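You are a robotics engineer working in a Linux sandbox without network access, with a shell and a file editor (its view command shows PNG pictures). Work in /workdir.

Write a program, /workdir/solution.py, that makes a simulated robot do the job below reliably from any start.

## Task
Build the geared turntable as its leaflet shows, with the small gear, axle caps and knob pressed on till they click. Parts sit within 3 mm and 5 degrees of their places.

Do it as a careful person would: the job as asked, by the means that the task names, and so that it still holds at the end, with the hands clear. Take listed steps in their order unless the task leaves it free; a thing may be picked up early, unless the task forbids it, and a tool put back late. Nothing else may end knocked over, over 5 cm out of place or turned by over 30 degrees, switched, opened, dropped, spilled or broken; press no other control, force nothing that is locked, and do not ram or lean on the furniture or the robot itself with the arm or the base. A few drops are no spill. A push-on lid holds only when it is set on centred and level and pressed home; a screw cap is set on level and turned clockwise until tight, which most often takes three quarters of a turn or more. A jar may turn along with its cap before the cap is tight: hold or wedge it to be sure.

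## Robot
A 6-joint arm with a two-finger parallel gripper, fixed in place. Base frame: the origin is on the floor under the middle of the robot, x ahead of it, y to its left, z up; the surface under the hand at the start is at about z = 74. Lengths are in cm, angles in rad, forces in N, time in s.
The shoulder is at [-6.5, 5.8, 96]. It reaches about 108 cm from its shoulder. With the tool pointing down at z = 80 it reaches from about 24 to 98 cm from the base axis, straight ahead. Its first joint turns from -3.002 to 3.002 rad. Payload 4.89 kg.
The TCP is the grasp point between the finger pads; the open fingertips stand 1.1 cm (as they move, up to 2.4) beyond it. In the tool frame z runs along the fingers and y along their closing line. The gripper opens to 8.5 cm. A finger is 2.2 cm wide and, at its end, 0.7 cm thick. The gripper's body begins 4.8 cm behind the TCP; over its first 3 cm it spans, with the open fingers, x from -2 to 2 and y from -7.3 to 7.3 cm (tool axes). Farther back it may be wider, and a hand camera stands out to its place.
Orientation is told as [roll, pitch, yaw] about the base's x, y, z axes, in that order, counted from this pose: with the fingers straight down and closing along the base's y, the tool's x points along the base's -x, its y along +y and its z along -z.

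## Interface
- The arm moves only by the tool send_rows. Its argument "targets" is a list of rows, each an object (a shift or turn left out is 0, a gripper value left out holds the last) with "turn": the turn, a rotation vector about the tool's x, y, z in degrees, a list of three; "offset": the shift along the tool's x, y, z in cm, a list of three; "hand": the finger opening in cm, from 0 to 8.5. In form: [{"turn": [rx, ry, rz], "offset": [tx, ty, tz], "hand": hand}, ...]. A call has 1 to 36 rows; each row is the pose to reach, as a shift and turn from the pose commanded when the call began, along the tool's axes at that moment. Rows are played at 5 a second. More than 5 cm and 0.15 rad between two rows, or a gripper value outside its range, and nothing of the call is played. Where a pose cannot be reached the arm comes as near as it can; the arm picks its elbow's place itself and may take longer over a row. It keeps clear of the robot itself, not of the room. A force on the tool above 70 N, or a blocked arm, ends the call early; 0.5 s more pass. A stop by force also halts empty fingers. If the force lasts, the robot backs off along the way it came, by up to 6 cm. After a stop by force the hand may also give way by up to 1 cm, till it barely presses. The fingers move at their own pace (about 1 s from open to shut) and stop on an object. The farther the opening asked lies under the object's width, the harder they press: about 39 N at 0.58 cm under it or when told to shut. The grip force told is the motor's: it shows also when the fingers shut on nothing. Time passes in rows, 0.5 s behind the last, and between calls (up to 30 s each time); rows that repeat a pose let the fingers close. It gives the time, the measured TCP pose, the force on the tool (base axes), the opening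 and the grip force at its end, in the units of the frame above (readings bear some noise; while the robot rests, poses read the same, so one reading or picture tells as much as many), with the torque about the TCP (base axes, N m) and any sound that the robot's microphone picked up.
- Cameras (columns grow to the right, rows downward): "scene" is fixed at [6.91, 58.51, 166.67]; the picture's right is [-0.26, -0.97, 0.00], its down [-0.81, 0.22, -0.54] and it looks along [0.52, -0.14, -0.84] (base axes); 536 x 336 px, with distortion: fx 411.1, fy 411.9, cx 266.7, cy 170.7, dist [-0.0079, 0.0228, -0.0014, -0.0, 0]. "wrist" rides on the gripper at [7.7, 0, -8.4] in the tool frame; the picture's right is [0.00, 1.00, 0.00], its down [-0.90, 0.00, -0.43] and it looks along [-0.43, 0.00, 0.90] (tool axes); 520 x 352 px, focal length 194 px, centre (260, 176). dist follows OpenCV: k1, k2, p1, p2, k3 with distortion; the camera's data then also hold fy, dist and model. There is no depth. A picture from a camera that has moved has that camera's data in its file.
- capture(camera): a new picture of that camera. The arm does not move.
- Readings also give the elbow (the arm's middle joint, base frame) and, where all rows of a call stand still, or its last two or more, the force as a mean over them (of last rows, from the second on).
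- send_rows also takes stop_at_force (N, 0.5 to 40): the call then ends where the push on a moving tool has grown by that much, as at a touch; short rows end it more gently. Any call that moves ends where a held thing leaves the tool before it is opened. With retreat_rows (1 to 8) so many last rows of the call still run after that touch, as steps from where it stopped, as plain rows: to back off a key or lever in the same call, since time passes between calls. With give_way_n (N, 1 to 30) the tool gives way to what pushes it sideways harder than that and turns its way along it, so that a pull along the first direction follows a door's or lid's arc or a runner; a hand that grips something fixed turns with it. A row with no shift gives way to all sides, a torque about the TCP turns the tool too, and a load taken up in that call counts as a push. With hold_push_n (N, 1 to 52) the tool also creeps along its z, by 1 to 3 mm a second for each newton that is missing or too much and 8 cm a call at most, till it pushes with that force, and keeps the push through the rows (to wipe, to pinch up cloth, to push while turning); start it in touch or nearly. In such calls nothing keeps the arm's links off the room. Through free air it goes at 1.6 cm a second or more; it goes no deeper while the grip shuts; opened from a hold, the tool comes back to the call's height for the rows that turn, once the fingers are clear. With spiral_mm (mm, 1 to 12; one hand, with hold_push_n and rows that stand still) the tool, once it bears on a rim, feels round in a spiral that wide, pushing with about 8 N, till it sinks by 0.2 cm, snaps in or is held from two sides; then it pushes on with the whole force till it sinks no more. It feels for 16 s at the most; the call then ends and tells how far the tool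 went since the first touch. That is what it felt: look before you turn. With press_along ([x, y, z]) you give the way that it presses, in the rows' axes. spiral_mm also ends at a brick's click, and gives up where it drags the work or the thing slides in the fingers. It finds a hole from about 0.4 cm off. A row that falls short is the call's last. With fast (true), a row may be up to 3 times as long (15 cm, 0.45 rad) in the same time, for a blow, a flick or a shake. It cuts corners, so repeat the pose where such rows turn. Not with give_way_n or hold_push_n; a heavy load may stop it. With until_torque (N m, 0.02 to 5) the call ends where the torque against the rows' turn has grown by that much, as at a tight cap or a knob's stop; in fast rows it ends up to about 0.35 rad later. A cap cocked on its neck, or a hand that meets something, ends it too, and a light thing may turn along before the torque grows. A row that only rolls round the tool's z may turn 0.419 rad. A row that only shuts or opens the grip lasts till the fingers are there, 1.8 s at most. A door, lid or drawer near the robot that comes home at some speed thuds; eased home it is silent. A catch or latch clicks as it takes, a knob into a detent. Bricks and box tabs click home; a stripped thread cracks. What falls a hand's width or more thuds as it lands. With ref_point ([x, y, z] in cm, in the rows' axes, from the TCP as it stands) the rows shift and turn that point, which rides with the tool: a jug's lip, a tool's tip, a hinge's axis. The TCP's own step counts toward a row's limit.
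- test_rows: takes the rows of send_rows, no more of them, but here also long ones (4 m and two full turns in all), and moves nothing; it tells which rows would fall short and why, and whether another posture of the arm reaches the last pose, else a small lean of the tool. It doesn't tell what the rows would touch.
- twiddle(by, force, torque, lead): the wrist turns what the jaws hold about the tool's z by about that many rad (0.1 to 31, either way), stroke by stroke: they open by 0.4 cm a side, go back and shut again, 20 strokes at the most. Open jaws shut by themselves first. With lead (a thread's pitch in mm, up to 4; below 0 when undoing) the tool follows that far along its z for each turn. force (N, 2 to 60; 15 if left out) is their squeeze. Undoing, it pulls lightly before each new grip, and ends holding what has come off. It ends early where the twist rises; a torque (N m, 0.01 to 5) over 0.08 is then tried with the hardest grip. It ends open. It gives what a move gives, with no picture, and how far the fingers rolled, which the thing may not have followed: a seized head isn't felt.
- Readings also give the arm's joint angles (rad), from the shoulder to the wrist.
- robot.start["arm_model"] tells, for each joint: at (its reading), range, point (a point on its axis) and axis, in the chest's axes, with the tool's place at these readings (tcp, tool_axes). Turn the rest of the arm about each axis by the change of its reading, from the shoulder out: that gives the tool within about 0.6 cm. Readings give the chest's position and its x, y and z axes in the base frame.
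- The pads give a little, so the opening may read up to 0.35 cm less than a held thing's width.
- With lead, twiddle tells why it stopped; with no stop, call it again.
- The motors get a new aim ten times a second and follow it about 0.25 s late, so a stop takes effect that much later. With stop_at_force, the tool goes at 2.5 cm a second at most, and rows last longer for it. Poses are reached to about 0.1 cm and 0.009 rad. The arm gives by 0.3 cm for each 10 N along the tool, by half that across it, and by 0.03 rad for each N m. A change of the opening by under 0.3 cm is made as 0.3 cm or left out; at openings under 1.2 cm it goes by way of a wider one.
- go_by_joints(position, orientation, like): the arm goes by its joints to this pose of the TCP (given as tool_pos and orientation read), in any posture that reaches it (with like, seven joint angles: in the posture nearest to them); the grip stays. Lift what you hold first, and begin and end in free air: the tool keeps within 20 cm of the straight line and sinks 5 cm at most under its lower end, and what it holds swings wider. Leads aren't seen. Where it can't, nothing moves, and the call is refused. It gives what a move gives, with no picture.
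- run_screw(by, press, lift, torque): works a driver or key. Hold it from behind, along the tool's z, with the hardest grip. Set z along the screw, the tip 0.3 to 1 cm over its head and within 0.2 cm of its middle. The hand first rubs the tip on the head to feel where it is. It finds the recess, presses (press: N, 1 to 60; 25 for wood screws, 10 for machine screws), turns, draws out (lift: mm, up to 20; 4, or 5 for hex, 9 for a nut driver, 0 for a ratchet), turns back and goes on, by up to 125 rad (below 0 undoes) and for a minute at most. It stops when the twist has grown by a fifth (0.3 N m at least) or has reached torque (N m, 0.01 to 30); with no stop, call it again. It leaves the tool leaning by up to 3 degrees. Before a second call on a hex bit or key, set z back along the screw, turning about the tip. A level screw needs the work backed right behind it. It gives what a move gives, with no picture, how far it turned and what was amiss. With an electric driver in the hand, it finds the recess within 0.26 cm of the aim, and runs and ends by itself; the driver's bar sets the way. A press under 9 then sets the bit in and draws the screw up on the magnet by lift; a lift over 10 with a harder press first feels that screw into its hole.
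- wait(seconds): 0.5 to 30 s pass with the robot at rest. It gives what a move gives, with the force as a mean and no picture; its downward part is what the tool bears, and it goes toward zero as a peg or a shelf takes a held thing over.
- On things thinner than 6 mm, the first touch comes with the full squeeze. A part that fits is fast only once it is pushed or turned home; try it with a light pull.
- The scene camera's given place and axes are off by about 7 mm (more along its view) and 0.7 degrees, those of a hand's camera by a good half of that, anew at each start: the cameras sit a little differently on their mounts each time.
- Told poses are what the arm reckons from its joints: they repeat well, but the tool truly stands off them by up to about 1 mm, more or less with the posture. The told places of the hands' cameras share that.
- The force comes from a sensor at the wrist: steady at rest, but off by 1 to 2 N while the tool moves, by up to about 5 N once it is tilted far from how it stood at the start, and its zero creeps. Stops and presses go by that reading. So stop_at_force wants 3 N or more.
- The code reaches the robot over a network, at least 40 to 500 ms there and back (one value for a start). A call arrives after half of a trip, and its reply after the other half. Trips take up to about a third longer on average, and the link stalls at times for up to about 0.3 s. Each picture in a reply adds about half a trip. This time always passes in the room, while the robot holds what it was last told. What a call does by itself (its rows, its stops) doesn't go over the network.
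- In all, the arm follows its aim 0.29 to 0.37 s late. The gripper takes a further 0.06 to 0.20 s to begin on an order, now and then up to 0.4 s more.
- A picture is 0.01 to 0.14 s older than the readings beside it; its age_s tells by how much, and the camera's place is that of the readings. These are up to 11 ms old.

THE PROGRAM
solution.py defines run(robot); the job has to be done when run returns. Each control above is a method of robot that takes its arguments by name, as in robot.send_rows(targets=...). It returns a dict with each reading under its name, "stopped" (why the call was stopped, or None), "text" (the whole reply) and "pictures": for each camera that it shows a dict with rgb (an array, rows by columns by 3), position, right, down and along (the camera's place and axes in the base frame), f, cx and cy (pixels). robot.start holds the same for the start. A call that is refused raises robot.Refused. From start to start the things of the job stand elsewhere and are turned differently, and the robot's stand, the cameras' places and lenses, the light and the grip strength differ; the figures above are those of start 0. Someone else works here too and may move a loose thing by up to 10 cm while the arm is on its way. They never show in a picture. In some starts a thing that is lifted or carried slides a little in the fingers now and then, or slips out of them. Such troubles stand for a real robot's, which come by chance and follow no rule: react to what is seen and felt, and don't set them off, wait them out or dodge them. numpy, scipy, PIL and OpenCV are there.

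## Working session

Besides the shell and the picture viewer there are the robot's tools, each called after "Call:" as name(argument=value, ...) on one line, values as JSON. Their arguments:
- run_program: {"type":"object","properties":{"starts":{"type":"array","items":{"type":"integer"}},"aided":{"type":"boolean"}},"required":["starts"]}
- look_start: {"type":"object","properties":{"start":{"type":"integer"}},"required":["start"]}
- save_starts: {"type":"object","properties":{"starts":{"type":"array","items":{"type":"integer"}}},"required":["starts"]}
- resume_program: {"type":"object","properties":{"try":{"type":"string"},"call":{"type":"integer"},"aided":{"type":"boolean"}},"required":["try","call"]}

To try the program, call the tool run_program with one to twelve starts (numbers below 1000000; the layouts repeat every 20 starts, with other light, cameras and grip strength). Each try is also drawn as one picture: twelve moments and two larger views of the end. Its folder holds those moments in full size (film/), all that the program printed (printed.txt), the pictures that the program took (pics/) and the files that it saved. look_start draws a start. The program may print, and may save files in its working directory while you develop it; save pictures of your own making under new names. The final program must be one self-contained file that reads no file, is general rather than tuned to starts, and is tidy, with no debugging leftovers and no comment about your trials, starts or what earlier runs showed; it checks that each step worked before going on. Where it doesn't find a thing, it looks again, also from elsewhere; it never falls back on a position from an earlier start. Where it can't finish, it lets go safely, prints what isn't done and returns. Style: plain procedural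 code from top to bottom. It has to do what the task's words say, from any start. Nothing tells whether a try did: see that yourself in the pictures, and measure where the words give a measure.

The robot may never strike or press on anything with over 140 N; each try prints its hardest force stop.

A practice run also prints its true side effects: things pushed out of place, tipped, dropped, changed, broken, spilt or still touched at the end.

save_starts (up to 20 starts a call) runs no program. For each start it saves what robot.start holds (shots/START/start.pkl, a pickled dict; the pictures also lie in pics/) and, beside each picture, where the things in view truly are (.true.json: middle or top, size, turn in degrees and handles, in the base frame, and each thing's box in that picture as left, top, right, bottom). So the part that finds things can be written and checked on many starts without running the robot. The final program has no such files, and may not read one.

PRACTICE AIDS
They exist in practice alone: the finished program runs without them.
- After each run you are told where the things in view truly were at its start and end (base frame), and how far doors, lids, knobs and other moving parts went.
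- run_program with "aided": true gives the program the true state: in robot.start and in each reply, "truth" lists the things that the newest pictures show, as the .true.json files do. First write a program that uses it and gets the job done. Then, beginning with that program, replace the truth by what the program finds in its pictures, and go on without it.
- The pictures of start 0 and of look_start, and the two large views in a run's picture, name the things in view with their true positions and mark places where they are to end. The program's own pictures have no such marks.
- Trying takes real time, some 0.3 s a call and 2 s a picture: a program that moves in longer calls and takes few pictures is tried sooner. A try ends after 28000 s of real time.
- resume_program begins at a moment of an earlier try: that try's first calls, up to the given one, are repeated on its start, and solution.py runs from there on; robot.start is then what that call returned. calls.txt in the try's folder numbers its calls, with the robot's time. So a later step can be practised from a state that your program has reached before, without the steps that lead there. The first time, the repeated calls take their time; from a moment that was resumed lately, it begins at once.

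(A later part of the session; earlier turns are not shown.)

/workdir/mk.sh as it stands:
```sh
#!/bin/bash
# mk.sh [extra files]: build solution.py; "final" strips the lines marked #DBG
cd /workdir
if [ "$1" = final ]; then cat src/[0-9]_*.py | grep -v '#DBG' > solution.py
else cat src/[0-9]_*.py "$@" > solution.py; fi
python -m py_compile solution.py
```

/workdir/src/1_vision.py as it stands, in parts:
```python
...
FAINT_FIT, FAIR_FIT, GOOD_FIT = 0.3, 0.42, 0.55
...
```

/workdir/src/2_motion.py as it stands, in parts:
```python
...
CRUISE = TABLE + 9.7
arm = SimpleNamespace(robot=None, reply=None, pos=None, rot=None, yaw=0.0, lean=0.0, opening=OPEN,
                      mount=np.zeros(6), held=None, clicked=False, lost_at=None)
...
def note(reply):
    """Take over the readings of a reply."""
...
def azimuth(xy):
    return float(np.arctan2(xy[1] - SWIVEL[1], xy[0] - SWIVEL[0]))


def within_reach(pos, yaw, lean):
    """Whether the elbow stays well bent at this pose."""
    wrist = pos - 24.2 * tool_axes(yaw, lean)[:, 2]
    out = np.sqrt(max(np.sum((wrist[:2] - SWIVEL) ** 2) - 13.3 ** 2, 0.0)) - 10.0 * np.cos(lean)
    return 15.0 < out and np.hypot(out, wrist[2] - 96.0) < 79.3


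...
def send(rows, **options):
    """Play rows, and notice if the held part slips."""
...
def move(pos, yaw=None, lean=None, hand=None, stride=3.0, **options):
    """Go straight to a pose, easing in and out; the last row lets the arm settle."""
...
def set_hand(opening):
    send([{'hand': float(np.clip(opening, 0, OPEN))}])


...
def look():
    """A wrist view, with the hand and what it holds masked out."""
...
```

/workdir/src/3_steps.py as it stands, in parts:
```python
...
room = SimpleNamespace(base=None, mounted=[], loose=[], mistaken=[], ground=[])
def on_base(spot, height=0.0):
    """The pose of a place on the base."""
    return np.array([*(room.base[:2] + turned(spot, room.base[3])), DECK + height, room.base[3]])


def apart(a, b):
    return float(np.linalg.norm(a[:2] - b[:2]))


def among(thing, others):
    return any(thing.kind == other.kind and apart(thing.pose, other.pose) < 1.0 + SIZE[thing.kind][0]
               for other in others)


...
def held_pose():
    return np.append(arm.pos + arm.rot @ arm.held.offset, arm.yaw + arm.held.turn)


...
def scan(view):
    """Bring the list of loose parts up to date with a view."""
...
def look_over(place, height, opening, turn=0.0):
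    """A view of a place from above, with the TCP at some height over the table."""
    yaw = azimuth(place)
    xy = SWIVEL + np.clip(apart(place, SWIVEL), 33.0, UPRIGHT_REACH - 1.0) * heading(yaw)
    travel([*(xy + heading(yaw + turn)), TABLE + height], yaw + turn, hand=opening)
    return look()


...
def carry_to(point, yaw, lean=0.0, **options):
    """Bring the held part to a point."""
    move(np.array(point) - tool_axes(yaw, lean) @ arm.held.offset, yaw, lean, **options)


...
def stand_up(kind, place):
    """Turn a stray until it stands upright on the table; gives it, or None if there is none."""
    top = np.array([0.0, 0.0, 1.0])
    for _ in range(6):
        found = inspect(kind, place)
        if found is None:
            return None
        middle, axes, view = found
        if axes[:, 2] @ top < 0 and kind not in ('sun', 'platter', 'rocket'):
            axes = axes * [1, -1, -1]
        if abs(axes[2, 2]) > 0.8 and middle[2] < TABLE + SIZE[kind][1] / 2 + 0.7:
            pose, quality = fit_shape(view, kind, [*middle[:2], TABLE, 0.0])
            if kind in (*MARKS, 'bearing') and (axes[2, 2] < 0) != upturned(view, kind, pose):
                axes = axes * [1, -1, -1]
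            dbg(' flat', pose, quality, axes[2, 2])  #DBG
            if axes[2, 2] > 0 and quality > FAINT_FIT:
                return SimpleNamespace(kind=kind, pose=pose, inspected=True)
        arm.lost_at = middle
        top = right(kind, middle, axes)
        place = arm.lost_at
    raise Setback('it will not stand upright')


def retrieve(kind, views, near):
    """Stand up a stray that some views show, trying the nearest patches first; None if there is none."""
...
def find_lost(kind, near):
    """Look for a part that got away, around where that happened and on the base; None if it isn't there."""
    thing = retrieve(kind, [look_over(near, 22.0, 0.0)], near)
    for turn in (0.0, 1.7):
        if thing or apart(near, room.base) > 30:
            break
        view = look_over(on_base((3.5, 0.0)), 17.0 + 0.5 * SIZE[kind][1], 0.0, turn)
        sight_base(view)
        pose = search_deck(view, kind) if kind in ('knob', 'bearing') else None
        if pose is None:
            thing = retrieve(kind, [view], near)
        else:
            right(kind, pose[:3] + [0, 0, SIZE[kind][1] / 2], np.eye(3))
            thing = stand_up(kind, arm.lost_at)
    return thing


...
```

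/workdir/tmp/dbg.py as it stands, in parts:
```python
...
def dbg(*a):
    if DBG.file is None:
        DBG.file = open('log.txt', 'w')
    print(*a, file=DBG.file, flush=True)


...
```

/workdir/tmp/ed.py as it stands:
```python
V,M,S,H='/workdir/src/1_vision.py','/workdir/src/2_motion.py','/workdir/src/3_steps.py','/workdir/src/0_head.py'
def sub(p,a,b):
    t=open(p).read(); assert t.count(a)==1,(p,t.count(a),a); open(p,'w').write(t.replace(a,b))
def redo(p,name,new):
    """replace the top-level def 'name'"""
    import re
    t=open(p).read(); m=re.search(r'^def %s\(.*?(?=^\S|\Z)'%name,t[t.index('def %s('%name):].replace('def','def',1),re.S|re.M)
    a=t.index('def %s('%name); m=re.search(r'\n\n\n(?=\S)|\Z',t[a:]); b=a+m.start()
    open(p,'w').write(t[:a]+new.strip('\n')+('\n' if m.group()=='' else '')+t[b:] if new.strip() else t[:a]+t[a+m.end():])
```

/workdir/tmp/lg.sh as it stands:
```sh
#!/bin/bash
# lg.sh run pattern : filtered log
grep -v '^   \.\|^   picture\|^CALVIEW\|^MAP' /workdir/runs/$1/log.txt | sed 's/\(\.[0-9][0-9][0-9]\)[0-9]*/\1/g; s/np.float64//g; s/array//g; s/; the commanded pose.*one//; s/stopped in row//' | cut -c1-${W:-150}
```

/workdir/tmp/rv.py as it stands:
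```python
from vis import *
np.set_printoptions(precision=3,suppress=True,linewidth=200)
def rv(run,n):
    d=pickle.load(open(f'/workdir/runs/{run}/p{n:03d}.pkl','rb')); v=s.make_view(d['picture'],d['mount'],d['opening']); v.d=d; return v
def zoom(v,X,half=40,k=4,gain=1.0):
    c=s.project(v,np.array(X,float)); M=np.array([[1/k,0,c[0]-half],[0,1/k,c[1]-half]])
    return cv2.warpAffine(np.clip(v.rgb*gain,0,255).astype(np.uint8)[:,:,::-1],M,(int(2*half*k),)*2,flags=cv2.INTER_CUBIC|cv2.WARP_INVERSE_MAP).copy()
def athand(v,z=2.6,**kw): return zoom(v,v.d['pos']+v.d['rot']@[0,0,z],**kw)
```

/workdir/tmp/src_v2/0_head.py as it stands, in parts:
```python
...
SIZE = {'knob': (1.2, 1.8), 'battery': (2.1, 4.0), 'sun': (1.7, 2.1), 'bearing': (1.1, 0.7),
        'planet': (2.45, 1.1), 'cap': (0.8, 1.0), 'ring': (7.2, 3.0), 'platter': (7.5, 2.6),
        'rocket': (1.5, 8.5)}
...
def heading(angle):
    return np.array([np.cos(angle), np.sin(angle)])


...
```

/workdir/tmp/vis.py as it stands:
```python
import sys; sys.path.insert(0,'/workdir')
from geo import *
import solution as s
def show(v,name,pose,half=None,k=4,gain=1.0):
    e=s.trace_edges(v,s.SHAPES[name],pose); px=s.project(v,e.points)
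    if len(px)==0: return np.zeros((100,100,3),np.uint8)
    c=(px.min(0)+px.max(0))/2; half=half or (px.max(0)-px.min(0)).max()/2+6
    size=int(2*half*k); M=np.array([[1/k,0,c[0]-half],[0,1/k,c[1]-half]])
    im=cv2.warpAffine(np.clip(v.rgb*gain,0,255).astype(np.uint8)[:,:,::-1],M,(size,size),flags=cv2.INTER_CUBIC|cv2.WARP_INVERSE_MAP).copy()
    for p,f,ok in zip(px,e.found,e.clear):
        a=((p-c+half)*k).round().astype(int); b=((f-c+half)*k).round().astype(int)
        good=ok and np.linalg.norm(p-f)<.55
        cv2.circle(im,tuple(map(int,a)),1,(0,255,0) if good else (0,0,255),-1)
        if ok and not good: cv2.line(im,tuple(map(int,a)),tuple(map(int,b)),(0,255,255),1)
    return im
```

```bash
cd /workdir/tmp; cat > e2.py <<'E'
from ed import *
sub(S,"""    thing = retrieve(kind, [look_over(near, 22.0, 0.0)], near)
    for turn""","""    view, known = look_over(near, 22.0, 0.0), list(room.loose)
    scan(view)
    if any(new.kind == kind and new.quality > GOOD_FIT and not among(new, known) for new in room.loose):
        return None
    thing = retrieve(kind, [view], near)
    for turn""")
sub(S,"""on the base; None if it isn't there.\"\"\"""","""on the base.

    Gives None if it isn't there, or if it stands upright and so has joined the listed parts.
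    \"\"\"""")
sub(S,"""        middle, axes, view = found
""","""        middle, axes, view = found
        room.loose = [thing for thing in room.loose if apart(thing.pose, middle) > 1.0 + 0.5 * max(SIZE[kind])]
""")
E
python e2.py; cat > exp6.py <<'E'


import random
_hover = hover
EXP = SimpleNamespace(done=set(), rng=None, share=0.55, kinds=None)


def hover(spot, yaw):
    """Practice only: let the part fall on purpose, once per step."""
    key, kind = len(room.mounted), arm.held.kind
    if EXP.rng is None:
        EXP.rng = random.Random(int(1000 * abs(room.base[0])))
    rng = EXP.rng
    if key not in EXP.done:
        EXP.done.add(key)
        if rng.random() < EXP.share and (EXP.kinds is None or kind in EXP.kinds):
            goal = on_base(spot)[:2] + (6.5 if kind == 'platter' else 4.0) * heading(yaw)
            s = rng.choice([0.0, rng.random(), rng.random(), 1.0])
            xy = held_pose()[:2] * (1 - s) + goal * s
            lean = 0.0 if kind in ('ring', 'platter') else rng.choice([0.0, 0.1, -0.3, -0.6, -0.9]) * (0.3 if kind == 'rocket' else 1)
            if not within_reach(np.r_[xy, 88], azimuth(xy), lean): lean = 0.0
            carry_to([*xy, CRUISE + 0.5], azimuth(xy) if lean < -0.2 else arm.yaw, lean)
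            dbg('OWN DROP', kind, xy, 's', s, 'lean', lean)
            note(arm.robot.send_rows(targets=[{'hand': min(8.5, arm.opening + 2.0)}] + [{}] * 3))
            held, arm.held = arm.held, None
            move(arm.pos + [0, 0, 4.0], arm.yaw, 0.0)
            set_hand(0)
            arm.held = held
            send([{}])
    return _hover(spot, yaw)
E
cd ..; ./mk.sh tmp/dbg.py tmp/exp6.py
```

```text
(no output)
```

Call:
run_program(starts=[14,15,16,17,18,19], aided=true)

```text
start 14: the program ran to its end; ended at 486 s after 215 calls; force stops 0; side effects: none; picture: runs/018_start14/film.png
truly, at the start (base frame, cm): turntable base middle [52.7, 28.3, 76.8], turned -42.0 degrees; battery middle [66.5, 47.7, 76.0], turned 55.0 degrees; axle bearing middle [40.0, 62.2, 74.3], turned -74.0 degrees; planet gear middle [46.6, 69.4, 74.5], turned 164.0 degrees; axle bearing middle [19.4, 32.8, 74.3], turned -176.0 degrees; planet gear middle [53.6, 59.2, 74.5], turned 67.0 degrees; axle bearing middle [20.0, 61.8, 74.3], turned 140.0 degrees; planet gear middle [43.3, 50.8, 74.5], turned -121.0 degrees; ring gear middle [77.3, 8.1, 75.5], turned -138.0 degrees; platter middle [72.3, 36.6, 75.3], turned -54.0 degrees; model rocket middle [63.0, 54.6, 78.2], turned -175.0 degrees; axle cap middle [20.2, 38.8, 74.5], turned 83.0 degrees; axle cap middle [55.4, 45.4, 74.5], turned 4.0 degrees; axle cap middle [50.6, 47.8, 74.5], turned -115.0 degrees; small gear middle [34.1, 36.1, 75.0], turned 66.0 degrees; speed knob middle [86.5, 31.9, 74.9], turned -22.0 degrees
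truly, at the end (base frame, cm): 
battery: it slipped out of the fingers
battery: it slipped out of the fingers
battery: the grip missed
battery: it slid between the fingers
battery: it does not stand where it was seen
battery: it slid between the fingers
battery: it does not stand where it was seen
Not done: battery, sun, bearing, bearing, bearing, planet, planet, planet, cap, cap, cap, ring, platter, rocket

start 15: the program ran to its end; ended at 596 s after 307 calls; force stops 0; side effects: none; picture: runs/018_start15/film.png
truly, at the start (base frame, cm): turntable base middle [54.3, 39.3, 76.8], turned -43.0 degrees; battery middle [62.3, 23.0, 76.0], turned 96.0 degrees; axle bearing middle [52.4, 23.2, 74.3], turned 42.0 degrees; planet gear middle [36.4, 64.7, 74.5], turned -74.0 degrees; axle bearing middle [69.0, 49.9, 74.3], turned -123.0 degrees; planet gear middle [35.1, 32.7, 74.5], turned 167.0 degrees; axle bearing middle [43.8, 51.3, 74.3], turned -57.0 degrees; planet gear middle [34.2, 53.9, 74.5], turned -135.0 degrees; ring gear middle [80.2, 19.9, 75.5], turned -43.0 degrees; platter middle [77.5, 40.9, 75.3], turned 46.0 degrees; model rocket middle [58.1, 62.4, 78.2], turned 15.0 degrees; axle cap middle [20.9, 65.9, 74.5], turned -26.0 degrees; axle cap middle [47.7, 67.8, 74.5], turned 148.0 degrees; axle cap middle [36.9, 76.0, 74.5], turned -72.0 degrees; small gear middle [63.6, 53.1, 75.0], turned -157.0 degrees; speed knob middle [97.0, 17.5, 74.9], turned -43.0 degrees
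truly, at the end (base frame, cm): 
battery: it slipped out of the fingers
battery: it slid between the fingers
battery: it does not stand where it was seen
battery: it slid between the fingers
battery: it does not stand where it was seen
battery: it slid between the fingers
battery: it does not stand where it was seen
Not done: battery, sun, bearing, bearing, bearing, planet, planet, planet, cap, cap, cap, ring, platter, rocket

start 16: the program ran to its end; ended at 1675 s after 742 calls; force stops 0; side effects: none; picture: runs/018_start16/film.png
truly, at the start (base frame, cm): turntable base middle [52.7, 34.3, 76.8], turned -45.0 degrees; battery middle [58.8, 15.4, 76.0], turned 123.0 degrees; axle bearing middle [38.9, 60.0, 74.3], turned 145.0 degrees; planet gear middle [64.9, 52.8, 74.5], turned -51.0 degrees; axle bearing middle [41.2, 48.6, 74.3], turned -89.0 degrees; planet gear middle [35.4, 52.4, 74.5], turned -51.0 degrees; axle bearing middle [47.0, 56.7, 74.3], turned 158.0 degrees; planet gear middle [25.2, 58.2, 74.5], turned 75.0 degrees; ring gear middle [93.6, 21.2, 75.5], turned 36.0 degrees; platter middle [77.0, 36.9, 75.3], turned -55.0 degrees; model rocket middle [65.3, 24.4, 78.2], turned 83.0 degrees; axle cap middle [36.9, 71.9, 74.5], turned -37.0 degrees; axle cap middle [36.3, 19.3, 74.5], turned -60.0 degrees; axle cap middle [35.9, 29.0, 74.5], turned 22.0 degrees; small gear middle [42.8, 25.9, 75.0], turned -105.0 degrees; speed knob middle [50.7, 15.7, 74.9], turned -68.0 degrees
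truly, at the end (base frame, cm): turntable base middle [52.6, 34.2, 76.8], turned -45.0 degrees; battery middle [60.9, 30.7, 78.0], turned 135.0 degrees; ring gear middle [50.3, 36.8, 79.1], turned -125.0 degrees; platter middle [50.3, 36.8, 81.3], turned 122.0 degrees; model rocket middle [50.4, 36.7, 85.4], turned 77.0 degrees; speed knob middle [55.2, 25.1, 78.7], turned 6.0 degrees; turntable leaflet middle [80.2, 66.1, 87.3], turned -41.0 degrees
knob: it slipped out of the fingers
bearing: it slipped out of the fingers
bearing: it slipped out of the fingers
planet: it slipped out of the fingers
planet: it slipped out of the fingers
cap: it slipped out of the fingers
ring: it slipped out of the fingers
platter: it slipped out of the fingers
rocket: it slipped out of the fingers
The turntable is built.

start 17: the program ran to its end; ended at 565 s after 257 calls; force stops 0; side effects: none; picture: runs/018_start17/film.png
truly, at the start (base frame, cm): turntable base middle [30.0, -50.2, 76.8], turned -21.0 degrees; battery middle [37.5, -70.3, 76.0], turned 69.0 degrees; axle bearing middle [81.4, -39.3, 74.3], turned -19.0 degrees; planet gear middle [77.5, -50.8, 74.5], turned -41.0 degrees; axle bearing middle [48.2, -39.6, 74.3], turned -173.0 degrees; planet gear middle [58.8, -44.6, 74.5], turned -48.0 degrees; axle bearing middle [63.0, -67.4, 74.3], turned -91.0 degrees; planet gear middle [57.9, -55.2, 74.5], turned -4.0 degrees; ring gear middle [12.9, -71.2, 75.5], turned -24.0 degrees; platter middle [51.0, -74.3, 75.3], turned -131.0 degrees; model rocket middle [74.1, -40.5, 78.2], turned -148.0 degrees; axle cap middle [54.4, -37.5, 74.5], turned -175.0 degrees; axle cap middle [54.5, -49.1, 74.5], turned -161.0 degrees; small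 gear middle [66.8, -28.2, 75.0], turned -94.0 degrees; speed knob middle [43.3, -41.2, 74.9], turned 31.0 degrees
truly, at the end (base frame, cm): turntable base middle [30.0, -50.2, 76.8], turned -21.0 degrees; battery middle [40.0, -42.4, 75.5], turned 114.0 degrees; planet gear middle [77.5, -50.8, 74.5], turned -41.0 degrees; axle bearing middle [48.2, -39.6, 74.3], turned -173.0 degrees; planet gear middle [58.8, -44.6, 74.5], turned -48.0 degrees; axle bearing middle [63.0, -67.4, 74.3], turned -91.0 degrees; planet gear middle [57.9, -55.2, 74.5], turned -4.0 degrees; ring gear middle [12.9, -71.2, 75.5], turned -24.0 degrees; platter middle [51.0, -74.3, 75.3], turned -131.0 degrees; model rocket middle [74.1, -40.5, 78.2], turned -148.0 degrees; axle cap middle [54.4, -37.5, 74.5], turned -175.0 degrees; small gear middle [66.8, -28.2, 75.0], turned -94.0 degrees; speed knob middle [36.1, -57.5, 78.7], turned -84.0 degrees
knob: it slipped out of the fingers
battery: it slipped out of the fingers
battery: it slipped out of the fingers
battery: it slipped out of the fingers
battery: it slipped out of the fingers
battery: the grip missed
battery: the grip missed
battery: the grip missed
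Not done: battery, sun, bearing, bearing, bearing, planet, planet, planet, cap, cap, cap, ring, platter, rocket

start 18: the program ran to its end; ended at 1419 s after 720 calls; force stops 0; side effects: none; picture: runs/018_start18/film.png
truly, at the start (base frame, cm): turntable base middle [56.4, 9.3, 76.8], turned -82.0 degrees; battery middle [72.6, 37.5, 76.0], turned 97.0 degrees; axle bearing middle [39.3, 29.6, 74.3], turned -102.0 degrees; planet gear middle [73.1, 22.1, 74.5], turned -47.0 degrees; axle bearing middle [65.5, 40.0, 74.3], turned 65.0 degrees; planet gear middle [48.0, 65.3, 74.5], turned 155.0 degrees; axle bearing middle [68.6, 58.7, 74.3], turned 70.0 degrees; planet gear middle [39.8, 56.8, 74.5], turned 137.0 degrees; ring gear middle [82.7, -2.0, 75.5], turned -4.0 degrees; platter middle [87.9, 27.6, 75.3], turned 33.0 degrees; model rocket middle [50.8, 55.3, 78.2], turned 164.0 degrees; axle cap middle [31.0, 36.6, 74.5], turned -141.0 degrees; axle cap middle [35.6, 37.4, 74.5], turned 105.0 degrees; axle cap middle [57.9, 60.7, 74.5], turned 143.0 degrees; small gear middle [25.0, 42.6, 75.0], turned -84.0 degrees; speed knob middle [65.9, 22.5, 74.9], turned 47.0 degrees
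truly, at the end (base frame, cm): turntable base middle [57.1, 0.3, 76.8], turned -83.0 degrees; battery middle [61.5, -7.6, 78.0], turned 97.0 degrees; planet gear middle [57.2, 0.0, 78.3], turned -130.0 degrees; planet gear middle [53.3, 5.3, 78.3], turned 68.0 degrees; planet gear middle [59.7, 6.0, 78.3], turned 127.0 degrees; ring gear middle [82.7, -2.0, 75.5], turned -4.0 degrees; platter middle [87.9, 27.6, 75.3], turned 33.0 degrees; model rocket middle [50.8, 55.3, 78.2], turned 164.0 degrees; axle cap middle [57.2, 0.0, 79.4], turned 85.0 degrees; axle cap middle [54.5, 1.0, 78.4], turned 69.0 degrees; axle cap middle [69.8, 10.1, 74.8], turned 95.0 degrees; small gear middle [56.7, 3.7, 78.7], turned -39.0 degrees; speed knob middle [53.6, -8.5, 78.7], turned 16.0 degrees
base: it is not where it was
sun: it slipped out of the fingers
bearing: it slipped out of the fingers
bearing: it slipped out of the fingers
planet: it slipped out of the fingers
planet: it slid between the fingers
cap: it slipped out of the fingers
cap: the grip missed
cap: the grip missed
cap: the grip missed
cap: it slipped out of the fingers
cap: it does not find its pin
cap: the grip missed
cap: the grip missed
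cap: the grip missed
cap: the grip missed
cap: the grip missed
Not done: cap, cap, ring, platter, rocket

start 19: the program ran to its end; ended at 383 s after 173 calls; force stops 0; side effects: none; picture: runs/018_start19/film.png
truly, at the start (base frame, cm): turntable base middle [56.5, 23.8, 76.8], turned 52.0 degrees; battery middle [75.2, 21.7, 76.0], turned 12.0 degrees; axle bearing middle [32.4, 60.1, 74.3], turned 159.0 degrees; planet gear middle [42.1, 54.0, 74.5], turned 34.0 degrees; axle bearing middle [55.8, 42.9, 74.3], turned -104.0 degrees; planet gear middle [65.4, 47.9, 74.5], turned 131.0 degrees; axle bearing middle [45.0, 41.8, 74.3], turned -176.0 degrees; planet gear middle [63.0, 57.2, 74.5], turned 87.0 degrees; ring gear middle [95.7, 27.6, 75.5], turned 89.0 degrees; platter middle [81.1, 42.3, 75.3], turned -52.0 degrees; model rocket middle [39.4, 35.1, 78.2], turned -61.0 degrees; axle cap middle [52.5, 73.6, 74.5], turned -121.0 degrees; axle cap middle [40.2, 47.4, 74.5], turned -87.0 degrees; axle cap middle [34.8, 72.6, 74.5], turned -134.0 degrees; small gear middle [23.2, 35.4, 75.0], turned -106.0 degrees; speed knob middle [44.9, 29.7, 74.9], turned 30.0 degrees
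truly, at the end (base frame, cm): turntable base middle [56.5, 23.8, 76.8], turned 52.0 degrees; battery middle [71.0, 25.8, 76.0], turned 20.0 degrees; axle bearing middle [32.4, 60.1, 74.3], turned 159.0 degrees; planet gear middle [42.1, 54.0, 74.5], turned 34.0 degrees; axle bearing middle [55.8, 42.9, 74.3], turned -104.0 degrees; planet gear middle [65.4, 47.9, 74.5], turned 131.0 degrees; axle bearing middle [45.0, 41.8, 74.3], turned -176.0 degrees; planet gear middle [63.0, 57.2, 74.5], turned 87.0 degrees; ring gear middle [95.7, 27.6, 75.5], turned 89.0 degrees; platter middle [81.1, 42.3, 75.3], turned -52.0 degrees; model rocket middle [39.4, 35.1, 78.2], turned -61.0 degrees; axle cap middle [52.5, 73.6, 74.5], turned -121.0 degrees; axle cap middle [40.2, 47.4, 74.5], turned -87.0 degrees; axle cap middle [34.8, 72.6, 74.5], turned -134.0 degrees; small gear middle [23.2, 35.4, 75.0], turned -106.0 degrees; speed knob middle [65.3, 27.5, 78.7], turned 56.0 degrees
knob: it slipped out of the fingers
battery: it slipped out of the fingers
battery: the fingers met something
battery: the fingers met something
battery: the fingers met something
battery: the fingers met something
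battery: the fingers met something
battery: the fingers met something
Not done: battery, sun, bearing, bearing, bearing, planet, planet, planet, cap, cap, cap, ring, platter, rocket
```

```bash
cd /workdir; for n in 14 15 17 19; do echo == $n; W=165 tmp/lg.sh 018_start$n | sed -n '/OWN DROP battery/,$p' | grep -v "place cost\|^ base" | head -34; done
```

```text
== 14
OWN DROP battery [64.771 27.235] s 0.981 lean -0.3
SETBACK battery it slipped out of the fingers
STRAY battery [58.987 48.684 75.376] [-0.79  -0.605 -0.098] 0.778 3
 TRUE [(([-0.09,  0.02]), 35.0, 90, (-1.38), 75.5)]
RIGHT battery [58.987 48.684 77.156] -2.356 0.0 -1.15 1.655
 gripped stray [0.033 0.046 0.034] 3.0
PUT DOWN battery [28. 44.] 0.507 -1.15
SETBACK battery it slipped out of the fingers
STRAY battery [42.914 47.079 75.408] [-0.5   -0.862 -0.082] 0.675 3
 TRUE [(([-0.01,  0.02]), -121.0, 90, (-1.41), 75.5)]
RIGHT battery [43.167 48.192 76.897] -1.794 0.5 -0.984 0.534
 gripped stray [ 0.033 -0.002  0.013] 3.0
PUT DOWN battery [34. 46.] 0.424 -0.984
STRAY battery [34.166 46.101 75.959] [-0.043  0.005  0.999] 0.570 3
 TRUE [(([-0.07, -0.  ]), -156.0, 180, (-1.96), 76.0)]
 flat [33.993 45.924 74.     0.427] 0.45 1.0
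TAKE battery [33.993 45.924 74.     0.427] yaw 0.426 lean 0.0 gap 2.0
 near [0.105 0.17  0.    0.01 ] 0.425
 gripped [0.143 0.114 0.001] 0.030 0.26 w 3.0
SETBACK battery the grip missed
STRAY battery [34.175 46.082 75.934] [-0.025 -0.007  1.   ] 0.612 3
 TRUE [(([-0.08,  0.02]), -156.0, 180, (-1.93), 76.0)]
 flat [34.045 45.933 74.     0.43 ] 0.45 0.999
TAKE battery [34.045 45.933 74.     0.43 ] yaw 0.430 lean 0.0 gap 2.0
 near [0.082 0.132 0.    0.005] 0.425
 gripped [ 0.144 -0.211  0.001] 0.030 0.333 w 3.0
 in hand [-0.268  0.318  0.001] 0.012 0.283
SETBACK battery it slid between the fingers
PUT DOWN battery [72. 22.] 0.321 -0.0
SEEK battery [72.053 22.298 74.     0.369] [72.007 22.262 74.     0.371] True 0.387
TAKE battery [72.007 22.262 74.     0.371] yaw 0.371 lean 0.0 gap 2.0
 near [-0.006  0.004  0.    -0.03 ] 0.375
SETBACK battery it does not stand where it was seen
STRAY battery [72.15  22.237 75.944] [ 0.046 -0.004 -0.999] 0.814 3
== 15
OWN DROP battery [64.191 30.398] s 0.489 lean -0.6
SETBACK battery it slipped out of the fingers
STRAY battery [78.361 31.061 75.737] [0.997 0.046 0.067] 0.690 3
 TRUE [(([-0.06, -0.06]), -86.0, 90, (-1.74), 75.5)]
RIGHT battery [78.949 31.04  77.443] 3.105 0.25 -1.15 -0.647
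 gripped stray [-0.019 -0.03   0.007] 3.0
PUT DOWN battery [28. 40.] 0.867 -1.15
STRAY battery [27.98  39.928 75.939] [ 0.031  0.006 -0.999] 0.635 3
 TRUE []
 flat [27.958 39.814 74.    -0.702] 0.312 0.999
TAKE battery [27.958 39.814 74.    -0.702] yaw 0.868 lean 0.0 gap 2.0
 near [-0.02   0.031  0.    -0.007] 0.45
 gripped [ 0.027 -0.392  0.002] 0.024 0.358 w 3.0
 in hand [-0.034  0.473 -0.001] -0.004 0.358
SETBACK battery it slid between the fingers
PUT DOWN battery [68. 26.] 0.397 0.002
SEEK battery [67.902 26.332 74.     0.411] [67.839 26.358 74.     0.344] True 0.375
TAKE battery [67.839 26.358 74.     0.344] yaw 0.344 lean 0.0 gap 2.0
 near [ 0.064 -0.037  0.     0.061] 0.45
SETBACK battery it does not stand where it was seen
STRAY battery [68.024 26.383 75.924] [ 0.054 -0.001 -0.999] 0.784 3
 TRUE []
 flat [67.91  26.26  74.     0.452] 0.312 1.0
TAKE battery [67.91  26.26  74.     0.452] yaw 0.451 lean 0.0 gap 2.0
 near [-0.039  0.055  0.    -0.055] 0.4
 gripped [-0.043 -0.148 -0.001] 0.048 0.471 w 3.0
 in hand [-0.131  0.184  0.001] -0.041 0.232
SETBACK battery it slid between the fingers
PUT DOWN battery [68. 26.] 0.397 0.005
SEEK battery [67.901 26.235 74.     0.386] [67.971 26.15  74.     0.353] True 0.412
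TAKE battery [67.971 26.15  74.     0.353] yaw 0.353 lean 0.0 gap 2.0
 near [ 0.071 -0.04   0.     0.051] 0.437
SETBACK battery it does not stand where it was seen
STRAY battery [68.161 26.125 75.961] [ 0.061 -0.006 -0.998] 0.796 3
== 17
== 19
OWN DROP battery [71.054 25.739] s 0.323 lean 0.0
SETBACK battery it slipped out of the fingers
SEEK battery [70.942 25.778 74.     0.345] [70.96  25.762 74.     0.353] True 0.825
TAKE battery [70.96  25.762 74.     0.353] yaw 1.924 lean 0.0 gap -0.459
 near [0.021 0.008 0.    0.003] 0.975
SETBACK battery the fingers met something
SEEK battery [70.971 25.784 74.     0.358] [70.944 25.777 74.     0.351] True 0.812
TAKE battery [70.944 25.777 74.     0.351] yaw 1.921 lean 0.0 gap -0.486
 near [ 0.013 -0.012  0.     0.001] 0.875
SETBACK battery the fingers met something
SEEK battery [70.958 25.778 74.     0.351] [70.953 25.791 74.     0.358] True 0.775
TAKE battery [70.953 25.791 74.     0.358] yaw 1.928 lean 0.0 gap -0.475
 near [ 0.056 -0.014  0.    -0.003] 0.862
SETBACK battery the fingers met something
SEEK battery [70.961 25.775 74.     0.369] [70.944 25.761 74.     0.358] True 0.75
TAKE battery [70.944 25.761 74.     0.358] yaw 1.928 lean 0.0 gap -0.478
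 near [0.06  0.027 0.    0.   ] 0.95
SETBACK battery the fingers met something
SEEK battery [70.98  25.781 74.     0.344] [70.925 25.766 74.     0.356] True 0.862
TAKE battery [70.925 25.766 74.     0.356] yaw 1.927 lean 0.0 gap -0.494
 near [ 0.077  0.007  0.    -0.004] 0.962
SETBACK battery the fingers met something
STRAY battery [70.982 25.814 76.168] [-0.082  0.015  0.997] 1.061 3
 TRUE [(([ 0.02, -0.01]), 20.0, 0, (-2.17), 76.0)]
 flat [70.937 25.778 74.     0.363] 0.837 1.0
TAKE battery [70.937 25.778 74.     0.363] yaw 1.933 lean 0.0 gap -0.484
 near [ 0.056  0.016  0.    -0.004] 0.9
SETBACK battery the fingers met something
```

```bash
cd /workdir; W=165 tmp/lg.sh 018_start17 | sed -n '/SEEK battery/,$p' | grep -v "place cost\|^ base" | head -50; grep -n "picture\|^STRAY\|^ near" runs/018_start14/log.txt | tail -32 | cut -c1-40 | tr '\n' '|'
```

```text
SEEK battery [ 37.509 -70.305  74.     -0.368] [ 37.415 -70.345  74.     -0.365] True 0.712
TAKE battery [ 37.415 -70.345  74.     -0.365] yaw -1.935 lean 0.0 gap 2.0
 near [-0.009 -0.048  0.     0.002] 0.812
 gripped [ 0.007 -0.006 -0.   ] -0.013 0.711 w 3.0
SETBACK battery it slipped out of the fingers
STRAY battery [ 39.181 -65.395  75.569] [-0.062  0.991 -0.117] 0.861 3
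 TRUE [(([0.02, 0.09]), 93.0, 90, (-1.57), 75.5)]
RIGHT battery [ 39.213 -66.536  77.057] 1.598 0.5 -0.953 1.363
 gripped stray [-0.033 -0.034 -0.017] 3.0
PUT DOWN battery [ 40. -32.] -0.755 -0.953
SETBACK battery it slipped out of the fingers
STRAY battery [ 39.968 -30.068  75.524] [ 0.916  0.398 -0.044] 0.665 3
 TRUE [(([0.03, 0.07]), -66.0, 90, (-1.52), 75.5)]
RIGHT battery [ 38.929 -30.539  77.013] 0.425 0.5 -1.026 2.0
 gripped stray [ 0.011 -0.001  0.017] 3.0
PUT DOWN battery [ 42. -30.] -0.694 -1.026
SETBACK battery it slipped out of the fingers
STRAY battery [ 31.742 -37.948  75.798] [-0.835 -0.543 -0.086] 0.695 3
 TRUE [(([0.06, 0.25]), 30.0, 90, (-1.8), 75.5)]
RIGHT battery [ 32.705 -37.336  77.286] -2.574 0.5 -0.984 1.441
 gripped stray [ 0.005 -0.024  0.024] 3.0
PUT DOWN battery [ 38. -32.] -0.785 -0.984
STRAY battery [ 37.897 -31.945  75.805] [ 0.015 -0.053 -0.998] 0.724 3
 TRUE []
 flat [ 37.82  -31.799  74.     -0.771] 0.35 0.999
TAKE battery [ 37.82  -31.799  74.     -0.771] yaw -0.770 lean 0.0 gap 2.0
 near [ 0.043 -0.023  0.     0.001] 0.425
 gripped [ 0.181 -0.111  0.001] 0.014 0.403 w 3.0
SETBACK battery it slipped out of the fingers
STRAY battery [ 39.961 -42.614  75.725] [-0.574  0.815 -0.084] 0.694 3
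 TRUE [(([0.04, 0.21]), 114.0, 90, (-1.72), 75.5)]
RIGHT battery [ 40.708 -43.476  77.213] -3.997 0.5 -0.986 -1.018
 gripped stray [ 0.002 -0.014  3.037] 0.0
SETBACK battery the grip missed
STRAY battery [ 39.985 -42.629  75.817] [ 0.587 -0.804  0.095] 0.734 3
 TRUE [(([0.01, 0.23]), 114.0, 90, (-1.82), 75.5)]
RIGHT battery [ 40.733 -43.491  77.306] -3.997 0.5 -0.975 -0.992
 gripped stray [-0.023  0.071  2.974] 0.0
SETBACK battery the grip missed
STRAY battery [ 40.    -42.619  75.766] [ 0.572 -0.812  0.114] 0.708 3
 TRUE [(([-0.  ,  0.22]), 114.0, 90, (-1.77), 75.5)]
RIGHT battery [ 40.748 -43.48   77.255] -3.997 0.5 -0.956 -0.977
 gripped stray [0.042 0.01  3.005] 0.0
SETBACK battery the grip missed
187:   picture 35 call 130|188:STRAY battery [34.175 46.082 75.934]|194:   picture 36 call 133|195: near [0.082 0.132 0.    0.005] 0.42|199:   picture 37 call 137|203:   picture 38 call 140|214:   picture 39 call 147|217:   picture 40 call 149|223:   picture 41 call 152|224: near [-0.006  0.004  0.    -0.03 ] |228:   picture 42 call 155|231:   picture 43 call 157|233:   picture 44 call 159|236:   picture 45 call 162|237:STRAY battery [72.15  22.237 75.944]|257:   picture 46 call 176|259:   picture 47 call 178|262:   picture 48 call 181|263:STRAY battery [74.055 21.927 75.947]|269:   picture 49 call 184|270: near [-0.03   0.007  0.    -0.025] |274:   picture 50 call 188|278:   picture 51 call 191|290:   picture 52 call 199|293:   picture 53 call 201|296:   picture 54 call 203|299:   picture 55 call 205|302:   picture 56 call 207|305:   picture 57 call 209|308:   picture 58 call 211|314:   picture 59 call 214|315: near [0.028 0.003 0.    0.007] 0.37|
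```

```bash
cd /workdir; W=165 tmp/lg.sh 018_start18 | sed -n '/OWN DROP cap/,$p' | grep -v "place cost\|^ base" | head -80
```

```text
OWN DROP cap [55.461  0.607] s 0.888 lean -0.3
SETBACK cap it slipped out of the fingers
 ON PIN? [0.199 0.105 0.163 0.   ] 0.312
STRAY cap [54.248  1.023 78.501] [ 0.85  -0.268 -0.454] 1.083 3
 TRUE [(([-0.25,  0.08]), 76.0, 86, (-1.2), 78.4)]
RIGHT cap [53.145  1.399 80.39 ] -0.328 0.5 -0.599 -0.562
 gripped stray [ 0.005 -0.009  1.12 ] 0.0
SETBACK cap the grip missed
STRAY cap [54.459  1.023 78.507] [-0.194 -0.553  0.81 ] 0.726 3
 TRUE [(([-0.16,  0.08]), 74.0, 86, (-1.21), 78.4)]
RIGHT cap [54.459  1.023 80.337] 1.221 0.0 -0.626 -0.849
 gripped stray [-0.029 -0.053  1.243] 0.0
SETBACK cap the grip missed
 ON PIN? [-0.002  0.168  0.487  0.   ] 0.458
STRAY cap [54.62   1.067 78.507] [-0.95   0.239  0.203] 1.016 3
 TRUE [(([-0.12,  0.03]), 77.0, 86, (-1.21), 78.4)]
RIGHT cap [53.485  1.331 80.452] -0.228 0.5 -0.866 -0.695
 gripped stray [-0.015  0.039  1.048] 0.0
SETBACK cap the grip missed
 ON PIN? [-0.007  0.276  0.163  0.   ] 0.312
SEEK cap [31.05  36.636 74.     0.   ] [31.055 36.614 74.     0.   ] True 1.0
TAKE cap [31.055 36.614 74.     0.   ] yaw 0.970 lean 0.0 gap 2.0
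 near [0.026 0.034 0.    0.   ] 1.0
 gripped [ 0.023 -0.023  0.   ] 0.0 0.866 w 1.57
 in hand [0.004 0.008 0.   ] 0.0 0.967
 aligned [ 0.031  0.038  1.48  -7.167]
 LOWERED 0.509 None
 SPIRAL 0.079  3: it sank and bears again, or is held from two sides
 ON TOP 0.100  7: the force on the tool changed by as much as was asked; the commanded pose now lies on the row's line, as far along as the tool got
 PRESS 15 0.019 None
 PRESS 24 0.0 None
 PRESS 33 -0.090 snap
 CHECK cap [-0.001  0.002  0.     0.   ] 0.625
 TRUE [(([-0.02,  0.07]), 85.0, 0, (0.0), 79.4)]
SEEK cap [57.981 60.668 74.     0.   ] [57.974 60.721 74.     0.   ] True 0.937
TAKE cap [57.974 60.721 74.     0.   ] yaw 0.862 lean 0.0 gap 1.080
 near [ 0.018 -0.012  0.     0.   ] 1.0
 gripped [0.047 0.012 0.   ] 0.0 0.911 w 1.6
OWN DROP cap [63.34   7.751] s 1.0 lean -0.9
SETBACK cap it slipped out of the fingers
SEEK cap [75.141 12.086 74.     0.   ] [75.061 12.086 74.     0.   ] False 0.520
SEEK cap [75.189 12.11  74.     0.   ] [74.999 12.067 74.     0.   ] False 0.562
TAKE cap [74.999 12.067 74.     0.   ] yaw 0.173 lean 0.0 gap 2.0
 near [ 0.143 -0.004  0.     0.   ] 0.833
 gripped [-0.101  0.004 -0.   ] 0.0 0.764 w 1.6
 in hand [ 0.013 -0.016 -0.   ] 0.0 0.911
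 aligned [-0.02  -0.046  1.53  -4.389]
 LOWERED 0.730 None
 SPIRAL 0.710 None None
SETBACK cap it does not find its pin
PUT DOWN cap [70. 10.] 0.154 -0.002
SEEK cap [70.096 10.283 74.     0.   ] [69.891 10.07  74.     0.   ] False 0.5
STRAY cap [54.609  0.962 78.412] [0.115 0.559 0.821] 1.101 3
 TRUE [(([ 2.59, -0.96]), 85.0, 0, (0.49), 79.4), (([-0.21,  0.14]), 77.0, 90, (-1.11), 78.4)]
RIGHT cap [54.794  2.112 80.367] -1.730 0.5 -0.107 -0.791
 gripped stray [-0.024 -0.032  1.663] 0.0
SETBACK cap the grip missed
SEEK cap [69.982 10.087 74.     0.   ] [69.91  10.078 74.     0.   ] False 0.375
SEEK cap [70.146 10.316 74.     0.   ] [69.889 10.091 74.     0.   ] False 0.458
STRAY cap [54.56   0.991 78.612] [-0.208  0.064 -0.976] 0.954 3
 TRUE [(([ 2.64, -0.99]), 85.0, 0, (0.29), 79.4), (([-0.16,  0.11]), 77.0, 90, (-1.31), 78.4)]
RIGHT cap [53.497  0.516 80.922] 0.420 0.5 0.5 -0.062
 gripped stray [-0.107  0.024  0.418] 0.0
SETBACK cap the grip missed
SEEK cap [70.058 10.1   74.     0.   ] [69.94  10.049 74.     0.   ] False 0.5
SEEK cap [70.069 10.231 74.     0.   ] [69.877 10.044 74.     0.   ] False 0.416
STRAY cap [54.646  1.204 78.604] [-0.881  0.456  0.126] 0.859 3
 TRUE [(([ 2.55, -1.2 ]), 85.0, 0, (0.3), 79.4), (([-0.15, -0.  ]), 65.0, 90, (-1.2), 78.4)]
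RIGHT cap [54.111  1.479 80.544] -0.475 0.25 -1.15 -0.691
 gripped stray [-0.031 -0.059  1.076] 0.0
SETBACK cap the grip missed
SEEK cap [69.977 10.057 74.     0.   ] [69.887 10.097 74.     0.   ] False 0.479
SEEK cap [70.116 10.283 74.     0.   ] [69.876 10.047 74.     0.   ] False 0.5
STRAY cap [54.632  1.161 78.441] [-0.916  0.392  0.084] 0.826 3
 TRUE [(([ 2.57, -1.16]), 85.0, 0, (0.46), 79.4), (([-0.13,  0.04]), 65.0, 90, (-1.04), 78.4)]
RIGHT cap [53.572  1.642 80.433] -0.426 0.5 -0.986 -0.714
 gripped stray [ 0.038 -0.052  1.127] 0.0
SETBACK cap the grip missed
SEEK cap [70.054 10.06  74.     0.   ] [69.857 10.083 74.     0.   ] False 0.5
SEEK cap [70.11  10.323 74.     0.   ] [69.912 10.077 74.     0.   ] False 0.479
```

```bash
cd /workdir/tmp; python - <<'E'
from rv import *
ims=[]
for run,n,X,h in (('018_start14',33,[34.17,46.1,77],45),('018_start14',34,[34.17,46.1,77],45),('018_start14',36,[34.17,46.1,77],80),('018_start14',41,[72.1,22.25,77],80)):
    ims.append(cv2.resize(zoom(rv(run,n),X,half=h),(300,300)))
import re
def last(run,pat,k=-1):
    L=open(f'/workdir/runs/{run}/log.txt').read().split('\n'); i=[j for j,l in enumerate(L) if l.startswith(pat)][k]
    return [int(re.search(r'picture (\d+)',l).group(1)) for l in L[:i] if l.startswith('   picture')][-1]
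for run,n,X,h in (('018_start19',last('018_start19','STRAY'),[71,25.8,76],80),('018_start17',last('018_start17','STRAY'),[40,-42.6,76],80),('018_start18',last('018_start18','STRAY'),[54.6,1.1,78.4],60),('018_start18',last('018_start18','STRAY')-1,[54.6,1.1,78.4],60)):
    ims.append(cv2.resize(zoom(rv(run,n),X,half=h),(300,300)))
cv2.imwrite('o.png',np.vstack([np.hstack(ims[:4]),np.hstack(ims[4:])]))
E
```

```text
(no output)
```

View /workdir/tmp/o.png

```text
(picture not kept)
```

```bash
cd /workdir
python - <<'E'
import glob,re,collections,numpy as np
np.set_printoptions(precision=2,suppress=True,linewidth=200)
o=collections.defaultdict(list)
for f in glob.glob('runs/016_*/log.txt')+glob.glob('runs/018_start1[68]/log.txt'):
    for l in open(f):
        m=re.match(r'SEEK (\w+) \[.*?\] \[(.*?)\] (\w+) ([\d.]+)',l)
        if m and m.group(3)=='True': o[m.group(1),'seek'].append(float(m.group(4)))
        m=re.match(r'TAKE (\w+) .* gap ([-\d.]+)',l)
        if m: k=m.group(1); o[k,'gap'].append(float(m.group(2)))
        m=re.match(r' near \[.*?\] ([\d.]+)',l)
        if m: o[k,'near'].append(float(m.group(1)))
for k in sorted(o,key=lambda k:k[::-1]): print(k,len(o[k]),np.sort(o[k])[:7])
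E
W=165 tmp/lg.sh 018_start16 | grep "OWN\|STRAY\|RIGHT\|flat\|DECK\|place cost\|gripped stray\|SETBACK"
```

```text
('battery', 'gap') 12 [0.93 1.2  1.22 1.68 2.   2.   2.34]
('bearing', 'gap') 35 [1.04 1.05 1.14 1.14 1.15 1.17 1.18]
('cap', 'gap') 35 [0.99 1.08 1.22 1.4  1.41 1.5  2.  ]
('knob', 'gap') 11 [1.11 1.3  1.3  1.54 1.9  2.   2.  ]
('planet', 'gap') 38 [1.16 1.18 1.36 1.44 2.   2.   2.  ]
('platter', 'gap') 10 [2.   2.   4.48 4.48 5.2  5.83 6.22]
('ring', 'gap') 10 [2.   2.   3.16 3.84 4.76 6.04 6.78]
('rocket', 'gap') 10 [1.07 1.71 2.   4.21 4.3  6.81 7.36]
('sun', 'gap') 13 [1.42 1.8  2.   2.   2.42 2.42 2.84]
('battery', 'near') 12 [0.72 0.84 0.85 0.86 0.88 0.89 0.91]
('bearing', 'near') 35 [0.1  0.6  0.61 0.64 0.72 0.75 0.75]
('cap', 'near') 35 [0.   0.35 0.83 0.96 0.96 0.98 0.98]
('knob', 'near') 11 [0.94 0.97 0.97 0.99 0.99 0.99 0.99]
('planet', 'near') 38 [0.86 0.86 0.87 0.88 0.88 0.88 0.88]
('platter', 'near') 10 [0.98 0.99 0.99 0.99 1.   1.   1.  ]
('ring', 'near') 10 [0.13 0.76 0.78 0.8  0.82 0.82 0.84]
('rocket', 'near') 10 [0.88 0.91 0.93 0.93 0.93 0.93 0.93]
('sun', 'near') 13 [0.72 0.77 0.77 0.77 0.77 0.77 0.78]
('battery', 'seek') 12 [0.65 0.68 0.71 0.74 0.75 0.76 0.78]
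('bearing', 'seek') 33 [0.61 0.64 0.66 0.71 0.71 0.72 0.74]
('cap', 'seek') 33 [0.85 0.88 0.88 0.9  0.9  0.9  0.92]
('knob', 'seek') 10 [0.96 0.97 0.99 0.99 0.99 1.   1.  ]
('planet', 'seek') 37 [0.71 0.72 0.72 0.72 0.72 0.73 0.73]
('platter', 'seek') 9 [0.97 0.98 0.98 0.99 0.99 0.99 0.99]
('ring', 'seek') 9 [0.7  0.75 0.76 0.77 0.77 0.78 0.79]
('rocket', 'seek') 9 [0.88 0.9  0.93 0.95 0.95 0.95 0.97]
('sun', 'seek') 12 [0.64 0.66 0.66 0.67 0.68 0.68 0.72]
OWN DROP knob [51.73  16.954] s 0.124 lean -0.6
SETBACK knob it slipped out of the fingers
STRAY knob [50.691  4.424 75.239] [ 0.856 -0.51  -0.086] 0.241 3
RIGHT knob [49.707  5.03  76.792] -0.551 0.5 -0.984 2.0
 gripped stray [0.033 0.01  0.028] 2.4
 place cost 1.594
PUT DOWN knob [42. 18.] 0.263 -0.984
STRAY knob [42.35  18.114 74.828] [-0.009  0.029 -1.   ] 0.357 3
 flat [42.349 18.093 74.     0.   ] 0.972 1.0
OWN DROP bearing [51.044 47.593] s 0.715 lean 0.0
SETBACK bearing it slipped out of the fingers
OWN DROP bearing [46.89  44.091] s 0.692 lean -0.3
SETBACK bearing it slipped out of the fingers
STRAY bearing [46.79  44.06  77.844] [0.639 0.234 0.733] 0.681 2
RIGHT bearing [46.79  44.06  79.664] 3.473 0.0 -0.747 -0.265
 gripped stray [ 0.    -0.04   0.456] 2.13
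 place cost 0.345
PUT DOWN bearing [38. 44.] 1.542 -0.747
STRAY bearing [38.046 43.742 74.577] [ 0.425 -0.034 -0.905] 0.254 3
 flat [38.04  43.734 74.     0.   ] 0.862 0.904
OWN DROP planet [53.065 43.797] s 1.0 lean -0.6
SETBACK planet it slipped out of the fingers
STRAY planet [58.122 49.23  74.566] [-0.127 -0.022 -0.992] 0.278 3
 flat [58.106 49.217 74.    -0.061] 0.669 -1.0
RIGHT planet [57.48  50.028 76.568] -0.893 0.5 -1.070 0.636
 gripped stray [-0.05  -0.068  0.022] 4.89
 place cost 0.503
PUT DOWN planet [36. 44.] 1.172 -1.070
STRAY planet [36.095 43.97  76.401] [-0.399 -0.917  0.005] 0.266 3
RIGHT planet [35.696 43.027 77.675] 1.170 0.5 -1.065 1.170
 gripped stray [-0.006  0.003  0.015] 4.89
 place cost 0.050
PUT DOWN planet [36. 44.] 1.172 -1.065
STRAY planet [35.982 44.053 74.566] [ 0.066 -0.125 -0.99 ] 0.262 3
 flat [36.024 43.986 74.    -0.007] 0.742 0.999
OWN DROP planet [25.242 58.01 ] s 0.0 lean -0.3
SETBACK planet it slipped out of the fingers
OWN DROP cap [46.163 30.077] s 0.514 lean 0.0
SETBACK cap it slipped out of the fingers
STRAY cap [46.279 30.059 78.152] [ 0.038 -0.105 -0.994] 0.478 3
RIGHT cap [46.279 30.059 80.232] 0.691 0.0 0.0 0.657
 gripped stray [ 0.031 -0.029 -0.012] 1.57
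 place cost 0.148
PUT DOWN cap [42. 24.] 0.588 0.0
STRAY cap [42.015 23.876 74.742] [ 0.087 -0.236  0.968] 0.379 3
 flat [42.016 23.874 74.     0.   ] 0.854 1.0
OWN DROP ring [75.138 29.348] s 0.459 lean 0.0
SETBACK ring it slipped out of the fingers
STRAY ring [74.027 32.105 77.008] [ 0.093  0.193 -0.977] 0.375 3
RIGHT ring [77.757 26.443 78.838] -2.559 0.0 0.185 0.641
 gripped stray [-0.017  0.027  0.132] 0.92
 place cost 0.497
PUT DOWN ring [64. 52.] 0.730 0.185
STRAY ring [64.196 52.019 75.363] [-0.004  0.007  1.   ] 0.197 3
 flat [64.286 51.937 74.     0.   ] 0.812 0.999
OWN DROP platter [55.289 40.799] s 1.0 lean 0.0
SETBACK platter it slipped out of the fingers
STRAY platter [55.47  40.68  80.774] [ 0.011  0.025 -1.   ] 0.711 3
RIGHT platter [56.266 41.392 82.13 ] -2.411 0.5 -1.070 -0.138
 gripped stray [0.014 0.018 2.06 ] 4.35
 place cost 0.520
PUT DOWN platter [30. 46.] 1.089 -1.070
STRAY platter [26.556 40.404 74.274] [ 0.005 -0.012 -1.   ] 0.221 3
 flat [26.556 40.366 74.     0.   ] 0.940 -1.0
RIGHT platter [26.072 39.451 76.633] 1.100 0.5 -1.070 2.0
 gripped stray [-0.012 -0.021  0.967] 4.35
 place cost 0.131
PUT DOWN platter [30. 46.] 1.089 -1.070
STRAY platter [26.666 40.131 75.183] [-0.008  0.001  1.   ] 0.260 3
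 flat [26.681 40.113 74.     0.   ] 0.943 1.0
OWN DROP rocket [65.433 24.264] s 0.0 lean -0.18
SETBACK rocket it slipped out of the fingers
STRAY rocket [59.864 19.471 75.768] [-0.769 -0.604 -0.207] 0.583 3
RIGHT rocket [59.018 18.688 77.279] 0.746 0.5 -1.15 0.052
 gripped stray [ 0.002  0.072 -0.019] 2.48
 place cost 0.354
PUT DOWN rocket [62. 16.] 0.278 -1.15
STRAY rocket [61.504 15.644 77.899] [-0.002 -0.002  1.   ] 0.611 3
 flat [61.534 15.629 74.     0.   ] 0.951 1.0
```

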